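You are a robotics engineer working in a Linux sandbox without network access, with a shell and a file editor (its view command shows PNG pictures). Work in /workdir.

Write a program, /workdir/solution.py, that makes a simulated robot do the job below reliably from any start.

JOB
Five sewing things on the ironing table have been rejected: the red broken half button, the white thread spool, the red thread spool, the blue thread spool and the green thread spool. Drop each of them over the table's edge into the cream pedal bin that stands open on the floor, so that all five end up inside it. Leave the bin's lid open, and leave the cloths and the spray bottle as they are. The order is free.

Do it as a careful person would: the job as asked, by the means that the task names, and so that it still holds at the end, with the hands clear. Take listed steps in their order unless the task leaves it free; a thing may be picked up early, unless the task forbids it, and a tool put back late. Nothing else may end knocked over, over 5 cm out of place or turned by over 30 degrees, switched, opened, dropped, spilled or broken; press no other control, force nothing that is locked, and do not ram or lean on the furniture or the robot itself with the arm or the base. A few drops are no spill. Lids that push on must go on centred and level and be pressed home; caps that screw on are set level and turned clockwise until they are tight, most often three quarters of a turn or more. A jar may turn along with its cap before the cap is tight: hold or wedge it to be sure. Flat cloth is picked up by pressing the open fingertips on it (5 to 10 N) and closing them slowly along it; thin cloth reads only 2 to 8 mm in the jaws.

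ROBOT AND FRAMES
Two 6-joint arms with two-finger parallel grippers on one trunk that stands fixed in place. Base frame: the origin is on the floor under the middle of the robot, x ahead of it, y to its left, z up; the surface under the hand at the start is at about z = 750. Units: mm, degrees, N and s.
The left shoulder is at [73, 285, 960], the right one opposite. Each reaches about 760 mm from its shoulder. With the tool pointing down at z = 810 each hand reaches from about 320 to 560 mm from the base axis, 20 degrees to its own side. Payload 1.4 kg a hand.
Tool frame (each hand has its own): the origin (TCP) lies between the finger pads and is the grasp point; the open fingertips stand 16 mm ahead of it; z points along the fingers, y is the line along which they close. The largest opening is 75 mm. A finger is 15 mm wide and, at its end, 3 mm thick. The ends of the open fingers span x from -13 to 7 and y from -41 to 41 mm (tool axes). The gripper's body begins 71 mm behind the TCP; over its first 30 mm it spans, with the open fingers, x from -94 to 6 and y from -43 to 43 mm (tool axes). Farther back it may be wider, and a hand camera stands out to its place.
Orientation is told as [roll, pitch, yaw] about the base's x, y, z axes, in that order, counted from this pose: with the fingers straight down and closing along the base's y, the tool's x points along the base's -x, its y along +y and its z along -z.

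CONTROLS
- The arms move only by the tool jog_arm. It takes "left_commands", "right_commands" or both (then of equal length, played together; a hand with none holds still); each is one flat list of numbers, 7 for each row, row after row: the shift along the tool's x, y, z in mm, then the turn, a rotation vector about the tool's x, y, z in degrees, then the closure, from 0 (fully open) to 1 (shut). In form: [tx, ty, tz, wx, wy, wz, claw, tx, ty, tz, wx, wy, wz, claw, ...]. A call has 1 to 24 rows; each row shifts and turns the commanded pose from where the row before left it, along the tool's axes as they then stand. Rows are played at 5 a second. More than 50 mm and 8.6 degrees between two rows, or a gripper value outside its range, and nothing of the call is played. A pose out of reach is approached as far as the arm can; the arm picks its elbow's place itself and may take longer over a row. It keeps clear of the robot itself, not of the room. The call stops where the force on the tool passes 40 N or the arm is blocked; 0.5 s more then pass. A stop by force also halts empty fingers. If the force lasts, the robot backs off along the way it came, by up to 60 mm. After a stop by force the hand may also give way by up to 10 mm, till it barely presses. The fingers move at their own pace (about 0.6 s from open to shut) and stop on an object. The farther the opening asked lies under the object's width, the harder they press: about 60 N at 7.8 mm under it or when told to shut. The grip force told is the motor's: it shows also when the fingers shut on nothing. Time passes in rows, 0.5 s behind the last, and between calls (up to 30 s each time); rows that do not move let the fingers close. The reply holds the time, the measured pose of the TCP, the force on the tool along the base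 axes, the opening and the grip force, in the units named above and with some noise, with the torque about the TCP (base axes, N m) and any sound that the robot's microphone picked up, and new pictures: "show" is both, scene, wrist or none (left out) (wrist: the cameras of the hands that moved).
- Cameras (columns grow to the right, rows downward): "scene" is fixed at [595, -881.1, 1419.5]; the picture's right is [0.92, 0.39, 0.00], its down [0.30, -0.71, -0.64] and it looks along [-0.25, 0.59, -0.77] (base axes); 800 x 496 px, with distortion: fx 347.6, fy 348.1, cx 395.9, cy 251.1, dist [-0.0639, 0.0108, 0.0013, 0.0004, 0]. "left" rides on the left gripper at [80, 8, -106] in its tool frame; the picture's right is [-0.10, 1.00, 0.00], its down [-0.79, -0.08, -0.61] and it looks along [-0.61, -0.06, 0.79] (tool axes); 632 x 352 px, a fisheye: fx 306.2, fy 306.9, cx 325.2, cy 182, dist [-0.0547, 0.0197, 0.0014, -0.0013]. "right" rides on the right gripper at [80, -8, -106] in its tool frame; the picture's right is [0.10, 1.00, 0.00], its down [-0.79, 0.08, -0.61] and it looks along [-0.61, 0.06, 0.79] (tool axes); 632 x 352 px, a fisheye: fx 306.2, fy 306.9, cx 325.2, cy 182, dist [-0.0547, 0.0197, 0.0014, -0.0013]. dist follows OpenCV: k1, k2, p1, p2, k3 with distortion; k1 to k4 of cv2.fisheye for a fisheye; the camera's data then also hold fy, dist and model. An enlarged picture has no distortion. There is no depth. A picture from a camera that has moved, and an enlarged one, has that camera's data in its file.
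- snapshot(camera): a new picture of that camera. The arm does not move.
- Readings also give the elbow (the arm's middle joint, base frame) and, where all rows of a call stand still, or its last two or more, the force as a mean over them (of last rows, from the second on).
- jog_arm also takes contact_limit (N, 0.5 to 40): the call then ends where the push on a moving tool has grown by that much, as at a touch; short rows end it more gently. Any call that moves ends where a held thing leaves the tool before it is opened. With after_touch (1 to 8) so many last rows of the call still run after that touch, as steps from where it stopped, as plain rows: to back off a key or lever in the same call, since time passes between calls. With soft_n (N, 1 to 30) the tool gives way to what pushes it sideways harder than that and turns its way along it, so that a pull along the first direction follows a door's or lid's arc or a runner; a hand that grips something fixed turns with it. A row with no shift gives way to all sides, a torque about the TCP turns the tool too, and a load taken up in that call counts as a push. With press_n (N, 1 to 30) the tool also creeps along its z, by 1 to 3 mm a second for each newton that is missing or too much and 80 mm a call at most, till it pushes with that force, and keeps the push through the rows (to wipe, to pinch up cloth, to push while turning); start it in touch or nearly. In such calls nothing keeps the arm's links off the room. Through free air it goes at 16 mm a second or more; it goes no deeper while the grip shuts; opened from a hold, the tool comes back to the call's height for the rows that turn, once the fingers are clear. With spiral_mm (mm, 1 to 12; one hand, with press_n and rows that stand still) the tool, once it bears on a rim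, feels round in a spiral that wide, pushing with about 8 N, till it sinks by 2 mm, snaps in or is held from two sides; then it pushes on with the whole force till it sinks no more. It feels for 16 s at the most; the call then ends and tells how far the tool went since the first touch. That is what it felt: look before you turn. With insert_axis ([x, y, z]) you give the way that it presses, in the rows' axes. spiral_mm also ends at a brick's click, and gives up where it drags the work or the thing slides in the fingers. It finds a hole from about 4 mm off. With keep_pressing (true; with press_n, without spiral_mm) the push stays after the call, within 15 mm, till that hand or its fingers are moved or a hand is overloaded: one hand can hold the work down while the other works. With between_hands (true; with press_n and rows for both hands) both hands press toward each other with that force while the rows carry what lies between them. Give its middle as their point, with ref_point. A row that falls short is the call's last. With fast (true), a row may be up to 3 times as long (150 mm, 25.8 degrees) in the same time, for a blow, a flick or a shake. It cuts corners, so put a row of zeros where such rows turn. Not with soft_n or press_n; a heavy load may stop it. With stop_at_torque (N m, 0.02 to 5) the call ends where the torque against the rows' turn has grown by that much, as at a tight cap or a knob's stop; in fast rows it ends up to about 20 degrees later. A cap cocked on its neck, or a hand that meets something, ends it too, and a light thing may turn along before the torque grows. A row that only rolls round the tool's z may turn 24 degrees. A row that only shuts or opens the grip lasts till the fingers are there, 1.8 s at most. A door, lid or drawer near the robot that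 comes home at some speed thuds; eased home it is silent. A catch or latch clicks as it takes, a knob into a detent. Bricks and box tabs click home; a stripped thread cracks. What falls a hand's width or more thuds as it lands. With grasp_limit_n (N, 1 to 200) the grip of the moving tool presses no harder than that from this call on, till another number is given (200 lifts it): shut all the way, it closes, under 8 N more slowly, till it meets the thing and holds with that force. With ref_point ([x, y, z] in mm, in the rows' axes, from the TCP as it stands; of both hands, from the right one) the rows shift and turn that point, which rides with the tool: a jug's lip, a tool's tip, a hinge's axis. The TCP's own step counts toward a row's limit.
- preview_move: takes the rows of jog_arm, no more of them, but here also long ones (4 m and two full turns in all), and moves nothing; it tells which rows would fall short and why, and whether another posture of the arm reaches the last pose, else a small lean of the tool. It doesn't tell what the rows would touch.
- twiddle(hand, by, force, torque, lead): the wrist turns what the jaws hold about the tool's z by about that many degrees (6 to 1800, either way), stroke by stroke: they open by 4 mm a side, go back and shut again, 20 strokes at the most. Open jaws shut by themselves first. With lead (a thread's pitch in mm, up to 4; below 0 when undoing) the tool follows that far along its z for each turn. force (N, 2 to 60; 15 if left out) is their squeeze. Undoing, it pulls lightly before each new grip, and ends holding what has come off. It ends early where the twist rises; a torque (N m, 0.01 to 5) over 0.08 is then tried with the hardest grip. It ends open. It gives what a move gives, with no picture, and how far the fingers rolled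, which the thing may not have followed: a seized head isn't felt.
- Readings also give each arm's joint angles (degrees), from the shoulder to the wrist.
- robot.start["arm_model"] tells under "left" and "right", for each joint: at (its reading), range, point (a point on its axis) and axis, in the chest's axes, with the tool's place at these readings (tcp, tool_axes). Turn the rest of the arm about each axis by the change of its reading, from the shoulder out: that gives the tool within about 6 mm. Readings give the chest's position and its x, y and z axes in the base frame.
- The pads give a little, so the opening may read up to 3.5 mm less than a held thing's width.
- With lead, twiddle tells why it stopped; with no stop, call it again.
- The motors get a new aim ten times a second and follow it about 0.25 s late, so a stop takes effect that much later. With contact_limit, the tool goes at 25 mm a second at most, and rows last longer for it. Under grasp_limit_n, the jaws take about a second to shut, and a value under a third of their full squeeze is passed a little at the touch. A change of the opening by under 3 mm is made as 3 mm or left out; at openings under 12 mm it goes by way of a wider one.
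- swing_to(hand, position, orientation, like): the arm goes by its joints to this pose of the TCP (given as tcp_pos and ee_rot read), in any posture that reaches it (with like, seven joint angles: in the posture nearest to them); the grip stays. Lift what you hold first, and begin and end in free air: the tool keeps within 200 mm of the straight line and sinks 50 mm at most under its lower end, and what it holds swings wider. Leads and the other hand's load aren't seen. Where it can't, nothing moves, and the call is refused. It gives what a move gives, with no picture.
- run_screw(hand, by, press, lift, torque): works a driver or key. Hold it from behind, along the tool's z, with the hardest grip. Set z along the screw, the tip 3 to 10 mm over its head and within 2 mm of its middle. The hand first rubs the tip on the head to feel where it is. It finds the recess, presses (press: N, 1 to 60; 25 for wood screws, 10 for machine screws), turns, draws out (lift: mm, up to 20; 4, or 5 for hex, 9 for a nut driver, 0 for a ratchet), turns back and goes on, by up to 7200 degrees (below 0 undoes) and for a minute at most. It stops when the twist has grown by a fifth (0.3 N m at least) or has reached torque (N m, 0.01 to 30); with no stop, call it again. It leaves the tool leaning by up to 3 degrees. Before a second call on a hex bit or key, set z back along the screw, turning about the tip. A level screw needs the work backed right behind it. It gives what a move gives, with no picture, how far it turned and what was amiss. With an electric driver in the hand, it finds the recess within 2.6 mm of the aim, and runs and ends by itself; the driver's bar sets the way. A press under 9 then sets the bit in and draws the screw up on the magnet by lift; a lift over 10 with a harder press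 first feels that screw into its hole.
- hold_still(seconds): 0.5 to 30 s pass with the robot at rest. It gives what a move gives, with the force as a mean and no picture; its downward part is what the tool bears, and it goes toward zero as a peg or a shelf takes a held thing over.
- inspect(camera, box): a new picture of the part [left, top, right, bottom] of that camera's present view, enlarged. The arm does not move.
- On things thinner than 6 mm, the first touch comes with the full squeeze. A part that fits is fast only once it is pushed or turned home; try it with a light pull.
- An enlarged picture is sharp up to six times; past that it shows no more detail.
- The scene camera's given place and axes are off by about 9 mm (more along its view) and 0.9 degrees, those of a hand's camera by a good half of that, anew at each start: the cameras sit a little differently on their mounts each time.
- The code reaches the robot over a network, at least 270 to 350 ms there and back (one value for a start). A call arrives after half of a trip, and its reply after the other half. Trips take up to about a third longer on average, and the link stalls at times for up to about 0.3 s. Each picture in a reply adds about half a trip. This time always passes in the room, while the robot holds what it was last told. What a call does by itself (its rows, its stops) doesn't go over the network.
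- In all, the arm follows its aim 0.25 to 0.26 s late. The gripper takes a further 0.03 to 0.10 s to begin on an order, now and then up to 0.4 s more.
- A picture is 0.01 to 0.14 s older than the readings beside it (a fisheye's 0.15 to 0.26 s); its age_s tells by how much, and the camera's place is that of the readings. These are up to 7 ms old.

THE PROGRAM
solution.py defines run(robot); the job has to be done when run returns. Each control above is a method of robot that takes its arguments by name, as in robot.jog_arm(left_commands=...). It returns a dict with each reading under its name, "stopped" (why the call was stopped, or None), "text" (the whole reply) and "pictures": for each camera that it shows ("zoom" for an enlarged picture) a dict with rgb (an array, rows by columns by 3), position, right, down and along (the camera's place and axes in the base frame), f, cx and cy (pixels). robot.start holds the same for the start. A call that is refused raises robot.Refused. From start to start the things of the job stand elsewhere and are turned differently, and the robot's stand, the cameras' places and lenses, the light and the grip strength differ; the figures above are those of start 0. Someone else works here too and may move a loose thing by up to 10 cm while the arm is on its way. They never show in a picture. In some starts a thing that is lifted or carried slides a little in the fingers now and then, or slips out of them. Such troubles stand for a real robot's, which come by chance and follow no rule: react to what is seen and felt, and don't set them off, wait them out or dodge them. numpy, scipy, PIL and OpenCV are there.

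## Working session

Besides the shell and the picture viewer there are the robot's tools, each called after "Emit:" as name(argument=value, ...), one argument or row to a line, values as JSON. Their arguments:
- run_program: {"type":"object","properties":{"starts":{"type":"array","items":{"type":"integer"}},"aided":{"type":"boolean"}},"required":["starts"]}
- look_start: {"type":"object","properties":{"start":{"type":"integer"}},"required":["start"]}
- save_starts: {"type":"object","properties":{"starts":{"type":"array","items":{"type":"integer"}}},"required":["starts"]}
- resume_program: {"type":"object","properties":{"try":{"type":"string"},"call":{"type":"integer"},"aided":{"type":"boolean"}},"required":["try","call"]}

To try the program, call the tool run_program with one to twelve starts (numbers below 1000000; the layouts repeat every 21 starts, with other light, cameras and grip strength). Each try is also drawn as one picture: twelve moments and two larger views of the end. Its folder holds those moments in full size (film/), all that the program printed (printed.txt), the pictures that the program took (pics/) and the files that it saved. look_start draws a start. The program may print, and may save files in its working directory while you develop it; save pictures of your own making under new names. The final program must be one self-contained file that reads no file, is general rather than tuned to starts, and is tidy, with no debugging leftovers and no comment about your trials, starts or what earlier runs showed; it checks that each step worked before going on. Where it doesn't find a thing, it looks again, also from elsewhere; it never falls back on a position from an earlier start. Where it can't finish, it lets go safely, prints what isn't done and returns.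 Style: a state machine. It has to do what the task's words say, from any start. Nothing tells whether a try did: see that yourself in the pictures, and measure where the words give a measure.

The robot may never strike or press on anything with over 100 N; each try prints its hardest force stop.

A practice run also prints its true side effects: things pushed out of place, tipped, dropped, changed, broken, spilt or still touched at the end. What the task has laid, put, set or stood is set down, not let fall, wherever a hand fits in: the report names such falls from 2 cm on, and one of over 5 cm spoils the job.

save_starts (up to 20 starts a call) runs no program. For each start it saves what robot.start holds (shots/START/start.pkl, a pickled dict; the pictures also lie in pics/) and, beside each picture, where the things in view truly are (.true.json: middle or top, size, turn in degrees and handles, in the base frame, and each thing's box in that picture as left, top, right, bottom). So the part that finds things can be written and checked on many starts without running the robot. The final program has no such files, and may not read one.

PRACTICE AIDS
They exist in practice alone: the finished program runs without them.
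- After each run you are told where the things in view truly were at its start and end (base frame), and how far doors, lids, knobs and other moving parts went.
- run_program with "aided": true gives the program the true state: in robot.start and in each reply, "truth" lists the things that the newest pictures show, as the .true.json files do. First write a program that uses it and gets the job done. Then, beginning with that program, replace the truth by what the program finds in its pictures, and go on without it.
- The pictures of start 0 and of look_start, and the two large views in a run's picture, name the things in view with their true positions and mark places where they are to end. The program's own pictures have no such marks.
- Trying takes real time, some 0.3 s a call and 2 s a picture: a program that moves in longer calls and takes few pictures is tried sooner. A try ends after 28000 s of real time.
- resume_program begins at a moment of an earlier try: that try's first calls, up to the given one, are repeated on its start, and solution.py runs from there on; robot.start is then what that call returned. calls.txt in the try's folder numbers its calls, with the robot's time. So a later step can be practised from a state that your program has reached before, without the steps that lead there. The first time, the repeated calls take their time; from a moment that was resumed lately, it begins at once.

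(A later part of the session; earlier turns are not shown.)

```bash
cd /workdir && ls -la . dev src view runs | head -120 && cat src/10_head.py
```

```text
.:
total 44
drwxr-xr-x  9 agent agent 4096 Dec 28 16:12 .
drwxr-xr-x 22 root  root  4096 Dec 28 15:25 ..
drwxr-xr-x  2 agent agent 4096 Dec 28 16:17 dev
drwxr-xr-x  2 agent agent 4096 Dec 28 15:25 pics
drwxr-xr-x  4 agent agent 4096 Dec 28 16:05 runs
drwxr-xr-x 41 agent agent 4096 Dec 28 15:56 shots
-rw-r--r--  1 agent agent 4147 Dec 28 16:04 solution.py
drwxr-xr-x  2 agent agent 4096 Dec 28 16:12 src
drwxr-xr-x  3 agent agent 4096 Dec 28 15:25 start0
drwxr-xr-x  2 agent agent 4096 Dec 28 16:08 view

dev:
total 5944
drwxr-xr-x 2 agent agent    4096 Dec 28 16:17 .
drwxr-xr-x 9 agent agent    4096 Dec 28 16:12 ..
-rw-r--r-- 1 agent agent 6005301 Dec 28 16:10 Z.pkl
-rw-r--r-- 1 agent agent     431 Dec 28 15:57 e1.py
-rw-r--r-- 1 agent agent     820 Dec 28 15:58 e2.py
-rw-r--r-- 1 agent agent     906 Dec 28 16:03 e3.py
-rw-r--r-- 1 agent agent    1779 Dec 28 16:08 e4.py
-rw-r--r-- 1 agent agent    2193 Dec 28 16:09 e5.py
-rw-r--r-- 1 agent agent     930 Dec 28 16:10 e6.py
-rw-r--r-- 1 agent agent    1460 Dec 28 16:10 e7.py
-rw-r--r-- 1 agent agent    2813 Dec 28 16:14 e8.py
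-rw-r--r-- 1 agent agent     526 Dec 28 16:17 e9.py
-rw-r--r-- 1 agent agent    3059 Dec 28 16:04 explib.py
-rw-r--r-- 1 agent agent    4316 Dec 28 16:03 geo.py
-rw-r--r-- 1 agent agent     946 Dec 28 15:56 mont.py
-rw-r--r-- 1 agent agent    1899 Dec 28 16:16 p1.py
-rw-r--r-- 1 agent agent     765 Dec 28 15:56 summ.py
-rw-r--r-- 1 agent agent    1328 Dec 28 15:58 x1.py
-rw-r--r-- 1 agent agent    1088 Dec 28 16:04 x2.py

runs:
total 16
drwxr-xr-x 4 agent agent 4096 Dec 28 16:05 .
drwxr-xr-x 9 agent agent 4096 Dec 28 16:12 ..
drwxr-xr-x 4 agent agent 4096 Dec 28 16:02 003_start0
drwxr-xr-x 4 agent agent 4096 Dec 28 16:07 004_start10

src:
total 24
drwxr-xr-x 2 agent agent 4096 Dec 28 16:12 .
drwxr-xr-x 9 agent agent 4096 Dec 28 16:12 ..
-rw-r--r-- 1 agent agent 1827 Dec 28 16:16 10_head.py
-rw-r--r-- 1 agent agent 8412 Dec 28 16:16 20_plan.py

view:
total 17880
drwxr-xr-x 2 agent agent    4096 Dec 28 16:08 .
drwxr-xr-x 9 agent agent    4096 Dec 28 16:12 ..
-rw-r--r-- 1 agent agent 2416186 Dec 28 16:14 a.png
-rw-r--r-- 1 agent agent 2355958 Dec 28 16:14 b.png
-rw-r--r-- 1 agent agent 2426024 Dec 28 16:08 c.png
-rw-r--r-- 1 agent agent 2051726 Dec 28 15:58 e2_0_right.png
-rw-r--r-- 1 agent agent 3313547 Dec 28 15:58 e2_0_scene.png
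-rw-r--r-- 1 agent agent 1958870 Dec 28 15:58 e2_19_right.png
-rw-r--r-- 1 agent agent 3764612 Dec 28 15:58 e2_19_scene.png
"""Drop four thread spools and a broken half button from the ironing table into the pedal bin.

The right hand does the job, guided by its own camera. Lengths are in mm and angles in degrees,
in the base frame. A pose is [x, y, z, roll, pitch, yaw], as the robot reads it.
"""
from dataclasses import dataclass

import cv2
import numpy as np
from scipy import ndimage, optimize
from scipy.spatial.transform import Rotation

TABLE_Z = 750.0
SPOOL_RADIUS, SPOOL_HEIGHT = 14.0, 43.0
BUTTON_RADIUS, BUTTON_HEIGHT = 11.0, 3.0
BOTTLE_HEIGHT = 225.0
BIN_RADIUS, BIN_HEIGHT = 125.0, 345.0

FULL_OPENING = 75.0
TIP_AHEAD = 15.0
UP = np.array([0.0, 0.0, 1.0])
FINGERS_DOWN = np.diag([-1.0, 1.0, -1.0])


def heading(degrees):
    """The level unit vector(s) at this angle from the base's x axis."""
    angle = np.radians(degrees)
    return np.stack([np.cos(angle), np.sin(angle), np.zeros_like(angle)], axis=-1)


def bearing(vector):
    return np.degrees(np.arctan2(vector[..., 1], vector[..., 0]))


def wrap(degrees, period=360.0):
    return (degrees + period / 2) % period - period / 2


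def level_distance(a, b):
    return np.hypot(a[..., 0] - b[..., 0], a[..., 1] - b[..., 1])


def grid(*values):
    """Every combination of the given values, one to a row."""
    return np.stack(np.meshgrid(*values, indexing="ij"), -1).reshape(-1, len(values)).astype(float)


def tool_axes(poses):
    """The tool's axes, as the columns of a matrix, for each pose."""
    turns = Rotation.from_euler("xyz", poses[..., 3:].reshape(-1, 3), degrees=True)
    return turns.as_matrix().reshape(*poses.shape[:-1], 3, 3) @ FINGERS_DOWN


def shifted(poses, shift):
    moved = np.array(poses, float)
    moved[..., :3] += shift
    return moved


def backed_off(poses, distance):
    return shifted(poses, -distance * tool_axes(poses)[..., 2])
```

```bash
cd /workdir && cat src/20_plan.py && cat dev/geo.py && cat dev/explib.py
```

```text
# ---------------------------------------------------------------- reach and clearance

SHOULDER = np.array([60.0, -300.0, 960.0])
SHOULDER_OFFSET, UPPER_ARM, FOREARM, WRIST_LINK, ELBOW_OFFSET = 20.0, 264.0, 252.3, 74.0, 13.8
WRIST_IN_TOOL = np.array([-44.0, 0.0, -166.3])
PLATFORM_MIDDLE, PLATFORM_HALF = np.array([40.0, 0.0, 830.0]), np.array([120.0, 440.0, 30.0])
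LEFT_PARK = np.array([240.0, 470.0, 990.0, 0.0, 0.0, 40.0])

# Balls (x, y, z, radius) that cover the hand, in the tool frame; a finger's y counts from its pad.
FINGER_BALLS = np.array([[0, 1, 8, 7], [-5, 3, -6, 11], [-22, 3, -8, 8], [-8, 8, -26, 14],
                         [-38, 6, -25, 11], [-8, 14, -50, 16], [-35, 14, -48, 16],
                         [-60, 14, -48, 15], [-83, 14, -50, 14]], float)
BODY_BALLS = np.array([[x, y, -77, 20] for x in (-11, -44, -77) for y in (-27, 27)]
                      + [[-44, 0, z, 32] for z in (-105, -140, -175)]
                      + [[20, -4, -119, 10], [50, -6, -117, 10], [87, -8, -114, 20]], float)


def solve_arm(poses):
    """Degrees to the nearest joint limit (below 0: out of reach), and balls covering the arm."""
    axes = tool_axes(poses)
    along = axes[..., 2]
    wrist = poses[..., :3] + axes @ WRIST_IN_TOOL
    swing = bearing(wrist - SHOULDER)
    out, side = heading(swing), heading(swing + 90)
    pitch = np.arctan2((along * out).sum(-1), along[..., 2]) % (2 * np.pi)
    link = np.sin(pitch)[..., None] * out + np.cos(pitch)[..., None] * UP
    front = np.cross(link, side)
    knuckle = wrist - WRIST_LINK * link
    root = SHOULDER + SHOULDER_OFFSET * out
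    span = np.linalg.norm(knuckle - root, axis=-1)
    bend = np.arccos(np.clip((span ** 2 - UPPER_ARM ** 2 - FOREARM ** 2)
                             / (2 * UPPER_ARM * FOREARM), -1, 1))
    lift = (np.arctan2(((knuckle - root) * out).sum(-1), (knuckle - root)[..., 2])
            - np.arctan2(FOREARM * np.sin(bend), UPPER_ARM + FOREARM * np.cos(bend)))
    nod = np.degrees(pitch - lift - bend) - ELBOW_OFFSET
    roll = np.degrees(np.arctan2((axes[..., 1] * front).sum(-1), -(axes[..., 0] * front).sum(-1)))
    room = np.min([(UPPER_ARM + FOREARM - 4 - span) / 2, 155 - np.degrees(bend),
                   86 - np.abs(nod), 114 - np.abs(roll), 95 - np.abs(swing)], axis=0)
    elbow = root + UPPER_ARM * (np.sin(lift)[..., None] * out + np.cos(lift)[..., None] * UP)
    centres = np.stack([wrist + 65 * front, knuckle, 0.7 * knuckle + 0.3 * elbow,
                        0.4 * knuckle + 0.6 * elbow], axis=-2)
    return room, centres, np.array([42.0, 48.0, 48.0, 48.0])


@dataclass
class Post:
    """An upright cylinder, drawn out by `stretch` to both sides, to be given `keep` mm of room."""
    place: np.ndarray
    radius: float
    low: float
    high: float
    keep: float
    stretch: float = 0.0
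    turn: float = 0.0

    def distance(self, points):
        dx, dy = points[..., 0] - float(self.place[0]), points[..., 1] - float(self.place[1])
        cos, sin = heading(self.turn)[:2].tolist()
        lengthwise = np.maximum(np.abs(dx * cos + dy * sin) - self.stretch, 0)
        aside = np.hypot(lengthwise, dy * cos - dx * sin) - self.radius
        above = np.maximum(points[..., 2] - self.high, self.low - points[..., 2])
        return (np.hypot(np.maximum(aside, 0), np.maximum(above, 0))
                + np.minimum(np.maximum(aside, above), 0))


ROBOT_POSTS = [Post(SHOULDER, 42, 860, 1230, 25), Post(np.array([-25.0, 0.0]), 25, 860, 1600, 25),
               Post(LEFT_PARK[:3] + 40 * heading(LEFT_PARK[5]), 130, 980, 1400, 30)]


class Space:
    """Where the hand may go, among the given posts, at one opening and with or without a load."""

    LEAST_GAP = 6.0

    def __init__(self, posts, opening=FULL_OPENING, load=None, floor=TABLE_Z + 18):
        fingers = FINGER_BALLS + [0, opening / 2, 0, 0]
        self.balls = np.vstack([fingers, fingers * [1, -1, 1, 1], BODY_BALLS]
                               + ([] if load is None else [load]))
        self.posts = ROBOT_POSTS + posts
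        self.floor = floor
        self.loaded = load is not None

    def judge(self, poses):
        """For each pose: by how much it breaks a limit (0 if it doesn't), and how cramped it is."""
        room, arm_centres, arm_radii = solve_arm(poses)
        hand = poses[..., None, :3] + self.balls[:, :3] @ np.swapaxes(tool_axes(poses), -1, -2)
        centres = np.concatenate([hand, arm_centres], axis=-2).astype(np.float32)
        radii = np.r_[self.balls[:, 3], arm_radii].astype(np.float32)
        outside = np.maximum(np.abs(hand - PLATFORM_MIDDLE) - PLATFORM_HALF, 0)
        gaps = [((np.linalg.norm(outside, axis=-1) - self.balls[:, 3]).min(-1), 22)]
        gaps += [((post.distance(centres) - radii).min(-1), post.keep) for post in self.posts]
        sunk = self.floor - (centres[..., 2] - radii).min(-1)
        fault = np.maximum(-room, 0) + np.maximum(sunk, 0)
        cramp = np.maximum(1 - room / 8, 0) ** 2 / 4
        for gap, keep in gaps:
            fault = fault + np.maximum(self.LEAST_GAP - gap, 0)
            cramp = cramp + np.maximum(1 - gap / keep, 0) ** 2
        return fault, cramp

    def choose(self, stages, dislike):
        """Of alternatives, each a row of poses, the index of the best feasible one, or None."""
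        fault, cramp = self.judge(stages)
        cost = np.where(fault.max(-1) > 0, np.inf, dislike + 10 * cramp.max(-1) + 3 * cramp.mean(-1))
        return int(cost.argmin()) if np.isfinite(cost.min()) else None

    def route(self, start, goal):
        """Waypoints from start to goal: short, clear, and low with a load. None if there are none."""
        ends = np.array([start, goal])
        end_fault, end_cramp = self.judge(ends)
        allowed = end_fault[0] + 0.5
        fault, cramp = self.judge(np.linspace(start, goal, 60))
        if fault.max() <= allowed and cramp.max() <= end_cramp.max() + 0.02:
            return ends
        random = np.random.default_rng(0)
        found = []
        for side in (0, 1, -1, 2):
            first = np.linspace(start, goal, 5)
            first[1:-1, :3] += 90 * side * heading(bearing(first[1:-1, :3] - SHOULDER))
            path = self._improve(first, random)
            if self.judge(self._along(path, 30))[0].max() <= allowed:
                found.append(path)
        return min(found, key=lambda path: self._cost(path[None], 30)[0], default=None)

    def _improve(self, path, random):
        """Breed the path's inner waypoints: keep the cheapest, vary them less and less."""
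        best = path[None]
        for spread in np.geomspace(0.8, 0.08, 28):
            paths = best[random.integers(len(best), size=70)]
            noise = random.normal(size=(70, 3, 6)) + random.normal(size=(70, 1, 6))
            noise *= random.random((70, 1, 6)) < 0.5
            paths[:, 1:-1] += spread * noise * [45, 45, 35, 9, 9, 25]
            paths = np.concatenate([best, paths])
            best = paths[np.argsort(self._cost(paths, 8))[:5]]
        return best[0]

    @staticmethod
    def _along(paths, count):
        share = (np.arange(count)[:, None] + 0.5) / count
        return paths[..., :-1, None, :] * (1 - share) + paths[..., 1:, None, :] * share

    def _cost(self, paths, count):
        poses = self._along(paths, count)
        fault, cramp = self.judge(poses)
        rate = 1 + 40 * cramp + 10 * fault
        if self.loaded:
            rate += np.maximum(poses[..., 2] - paths[:, [0, -1], 2].max(), 0) / 40
        steps = np.linalg.norm(np.diff(paths, axis=1) * [1, 1, 1, 2.5, 2.5, 1], axis=-1)
        return (steps * rate.mean(-1)).sum(-1) + 1500 * cramp.max((1, 2)) + 100 * fault.max((1, 2))


def bottle_posts(place, turn):
    """The spray bottle's body, shoulders, neck and head; its nozzle points along `turn`."""
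    head = place + 8 * heading(turn)
    return [Post(place, 26, TABLE_Z, TABLE_Z + 90, 42, 18, turn),
            Post(place, 22, TABLE_Z + 90, TABLE_Z + 122, 42, 11, turn),
            Post(place, 18, TABLE_Z + 122, TABLE_Z + 185, 42),
            Post(head, 14, TABLE_Z + 165, TABLE_Z + BOTTLE_HEIGHT, 42, 37, turn)]


def poses_at(point, rolls, pitches, yaws=None):
    """Poses at one point; unless they are given, the yaws fan out round the arm's own direction."""
    if yaws is None:
        yaws = bearing(point - SHOULDER) + np.arange(-110, 111, 10)
    return grid(*point[:, None], rolls, pitches, yaws)


import numpy as np, cv2, json, pickle
from scipy.spatial.transform import Rotation as Rot
from scipy.optimize import least_squares
R0=np.diag([-1.,1.,-1.])
def rpy2R(rpy): return Rot.from_euler('xyz',rpy,degrees=True).as_matrix()@R0
def camR(p): return np.array([p['right'],p['down'],p['along']],float).T
def project(p,X,R=None,C=None):
    R=camR(p) if R is None else R; C=np.array(p['position']) if C is None else C
    P=(np.atleast_2d(X)-C)@R
    m=p.get('model'); d=p.get('dist')
    if m=='fisheye':
        r=np.hypot(P[:,0],P[:,1]); th=np.arctan2(r,P[:,2])
        td=th*(1+d[0]*th**2+d[1]*th**4+d[2]*th**6+d[3]*th**8)
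        x=P[:,0]/np.maximum(r,1e-9)*td; y=P[:,1]/np.maximum(r,1e-9)*td
    else:
        x=P[:,0]/P[:,2]; y=P[:,1]/P[:,2]
        if d is not None:
            r2=x*x+y*y; k=1+d[0]*r2+d[1]*r2**2+d[4]*r2**3
            x,y=x*k+2*d[2]*x*y+d[3]*(r2+2*x*x), y*k+d[2]*(r2+2*y*y)+2*d[3]*x*y
    return np.c_[p['f']*x+p['cx'],p.get('fy',p['f'])*y+p['cy']]
def corners(t):
    c=np.array(t['centre']); s=np.array(t['size'])/2; a=np.radians(t['yaw'])
    if 'foot_top_z' in t: c[2]=np.mean(t['foot_top_z'])
    Rz=np.array([[np.cos(a),-np.sin(a),0],[np.sin(a),np.cos(a),0],[0,0,1]])
    return c+np.array([[i,j,k] for i in(-1,1) for j in(-1,1) for k in(-1,1)])*s@Rz.T
def truepose(p,things,verbose=False):
    H,W=p['rgb'].shape[:2]
    T=[t for t in things if 'size' in t and 'box' in t and not t.get('tilt')]
    R=camR(p); C=np.array(p['position'])
    def res(v):
        R2=Rot.from_rotvec(v[:3]).as_matrix()@R; out=[]
        for t in T:
            uv=project(p,corners(t),R2,C+v[3:]); b=np.r_[uv.min(0),uv.max(0)]
            ok=(np.array(t['box'])>0)&(np.array(t['box'])<[W-1,H-1,W-1,H-1])
            out+=list((b-t['box'])*ok)
        return np.r_[out,v[3:]/30]
    s=least_squares(res,np.zeros(6),x_scale=[.01]*3+[1]*3,loss='soft_l1')
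    return s.x,np.sqrt(np.mean(s.fun[:-3]**2)),s.fun

def rays(p,uv):
    uv=np.atleast_2d(uv).astype(float)
    x=(uv[:,0]-p['cx'])/p['f']; y=(uv[:,1]-p['cy'])/p.get('fy',p['f'])
    m=p.get('model'); d=p.get('dist')
    if m=='fisheye':
        td=np.hypot(x,y); th=td.copy()
        for _ in range(8): th=td/(1+d[0]*th**2+d[1]*th**4+d[2]*th**6+d[3]*th**8)
        s=np.sin(th)/np.maximum(td,1e-9); v=np.c_[x*s,y*s,np.cos(th)]
    else:
        if d is not None:
            q=cv2.undistortPoints(np.c_[x,y][:,None],np.eye(3),np.array(d,float))[:,0]; x,y=q.T
        v=np.c_[x,y,np.ones_like(x)]; v/=np.linalg.norm(v,axis=1)[:,None]
    return v
def topview(p,z,x0,x1,y0,y1,s=1.0):
    xs=np.arange(x1,x0,-s); ys=np.arange(y1,y0,-s)
    X,Y=np.meshgrid(xs,ys,indexing='ij')
    uv=project(p,np.c_[X.ravel(),Y.ravel(),np.full(X.size,z)]).reshape(*X.shape,2).astype(np.float32)
    return cv2.remap(p['rgb'],uv[...,0],uv[...,1],cv2.INTER_LINEAR),xs,ys,uv
def tops(p,z=793,thr=0.6):
    im,xs,ys,uv=topview(p,z,150,700,-520,280,1.0)
    g=im.min(2).astype(np.float32)
    r=np.hypot(*np.mgrid[-19:20,-19:20])
    best=np.zeros(g.shape,np.float32)
    for sc in(0.9,1,1.1):
        T=cv2.GaussianBlur(((r<14*sc)&(r>3.2*sc)).astype(np.float32),(0,0),1)
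        m=cv2.matchTemplate(cv2.copyMakeBorder(g,19,19,19,19,cv2.BORDER_REPLICATE),T,cv2.TM_CCOEFF_NORMED)
        best=np.maximum(best,m)
    out=[]
    while True:
        _,v,_,(j,i)=cv2.minMaxLoc(best)
        if v<thr: break
        cv2.circle(best,(j,i),22,0,-1)
        if min(i,j)<7 or i>g.shape[0]-8 or j>g.shape[1]-8: continue
        w=g[i-6:i+7,j-6:j+7]; w=np.clip(np.percentile(w,60)*0.85-w,0,None)
        if w.sum()<=0: continue
        di,dj=(np.mgrid[-6:7,-6:7]*w).sum((1,2))/w.sum()
        P=np.array([xs[i]-di,ys[j]-dj,z]); out.append((v,P,project(p,P)[0]))
    return out
def pnp(p,things,lam=8.):
    S=np.array([t['centre'][:2]+[793] for t in things if 'spool' in t['name']],float)
    D=[]
    for v,P,uv in tops(p):
        k=np.linalg.norm(S-P,axis=1).argmin()
        if np.linalg.norm(S[k]-P)<40: D.append((S[k],uv,S[k]-P))
    if len(D)<2: return None
    Xw=np.array([d[0] for d in D]); U=np.array([d[1] for d in D]); R=camR(p); C=np.array(p['position'])
    f=lambda v: np.r_[(project(p,Xw,Rot.from_rotvec(v[:3]).as_matrix()@R,C+v[3:])-U).ravel()/0.5,v[3:]/lam]
    s=least_squares(f,np.zeros(6),x_scale=[.01]*3+[1]*3)
    return s.x,np.sqrt(np.mean(s.fun[:-3]**2))/2,D
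import numpy as np, cv2, pickle, time
from scipy.spatial.transform import Rotation as Rot
np.set_printoptions(precision=1,suppress=True,linewidth=170)
R0=np.diag([-1.,1.,-1.])
def rpy2R(rpy): return Rot.from_euler('xyz',rpy,degrees=True).as_matrix()@R0
def R2rpy(R): return Rot.from_matrix(R@R0).as_euler('xyz',degrees=True)
def pose(yaw=0,tilt=0,roll=0): return Rot.from_euler('xyz',[roll,-tilt,yaw],degrees=True).as_matrix()@R0
class X:
    def __init__(s,robot):
        s.r=robot; s.last=robot.start; s.log=[]; s.claw={'left':0.,'right':0.}
        s.keep('start',robot.start)
        s.cmd={h:(s.p(h),s.R(h)) for h in('left','right')}
    def keep(s,tag,r):
        s.log.append((tag,r))
        if 'right_tcp_pos' in r: s.last=r
        return r
    def p(s,h='right'): return np.array(s.last[h+'_tcp_pos'])
    def R(s,h='right'): return rpy2R(s.last[h+'_ee_rot'])
    def say(s,tag,h='right'):
        r=s.last; print(tag,'t',r['time'],r[h+'_tcp_pos'],r[h+'_ee_rot'],'F',r[h+'_force'],'w',r[h+'_grip_width'],r[h+'_grip_force'],'q',r[h+'_joint angles'],r['stopped'])
    def rows(s,p0,Ra,p1,Rb,claw,step=40,ang=8):
        rv=Rot.from_matrix(Ra.T@Rb).as_rotvec(degrees=True)
        n=int(max(1,np.ceil(np.linalg.norm(p1-p0)/step),np.ceil(np.linalg.norm(rv)/ang)))
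        out=[]; R=Ra
        for i in range(n):
            out.append(list(R.T@(p1-p0)/n)+list(rv/n)+[claw]); R=R@Rot.from_rotvec(rv/n,degrees=True).as_matrix()
        return out
    def jog(s,rows,h='right',tag='jog',**k):
        for i in range(0,len(rows),24):
            r=s.keep(tag,s.r.jog_arm(**{h+'_commands':[float(v) for row in rows[i:i+24] for v in row]},**k))
        s.say(tag,h); return r
    def go(s,p,R,h='right',tag='go',step=40,**k):
        print('  aim',np.array(p,float),R2rpy(R))
        rows=s.rows(*s.cmd[h],np.array(p,float),R,s.claw[h],step); s.cmd[h]=(np.array(p,float),R)
        return s.jog(rows,h,tag,**k)
    def grip(s,c,h='right',**k):
        s.claw[h]=c; return s.jog([[0]*6+[c]],h,'grip',**k)
    def snap(s,c,tag='snap'): return s.keep(tag,s.r.snapshot(camera=c))
    def zoom(s,c,box,tag='zoom'): return s.keep(tag,s.r.inspect(camera=c,box=[int(b) for b in box]))
    def save(s): pickle.dump(s.log,open('log.pkl','wb'))

def camR(p): return np.array([p['right'],p['down'],p['along']],float).T
def project(p,X):
    P=(np.atleast_2d(X)-np.array(p['position']))@camR(p)
    m=p.get('model'); d=p.get('dist')
    if m=='fisheye':
        r=np.hypot(P[:,0],P[:,1]); th=np.arctan2(r,P[:,2])
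        td=th*(1+d[0]*th**2+d[1]*th**4+d[2]*th**6+d[3]*th**8)
        x=P[:,0]/np.maximum(r,1e-9)*td; y=P[:,1]/np.maximum(r,1e-9)*td
    else:
        x=P[:,0]/P[:,2]; y=P[:,1]/P[:,2]
        if d is not None:
            r2=x*x+y*y; k=1+d[0]*r2+d[1]*r2**2+d[4]*r2**3
            x,y=x*k,y*k
    return np.c_[p['f']*x+p['cx'],p.get('fy',p['f'])*y+p['cy']]
def boxof(p,c,r):
    uv=project(p,np.array(c)+r*np.array([[i,j,k] for i in(-1,1) for j in(-1,1) for k in(-1,1)]))
    H,W=p['rgb'].shape[:2]
    return np.clip(np.r_[uv.min(0),uv.max(0)],0,[W,H,W,H])
```

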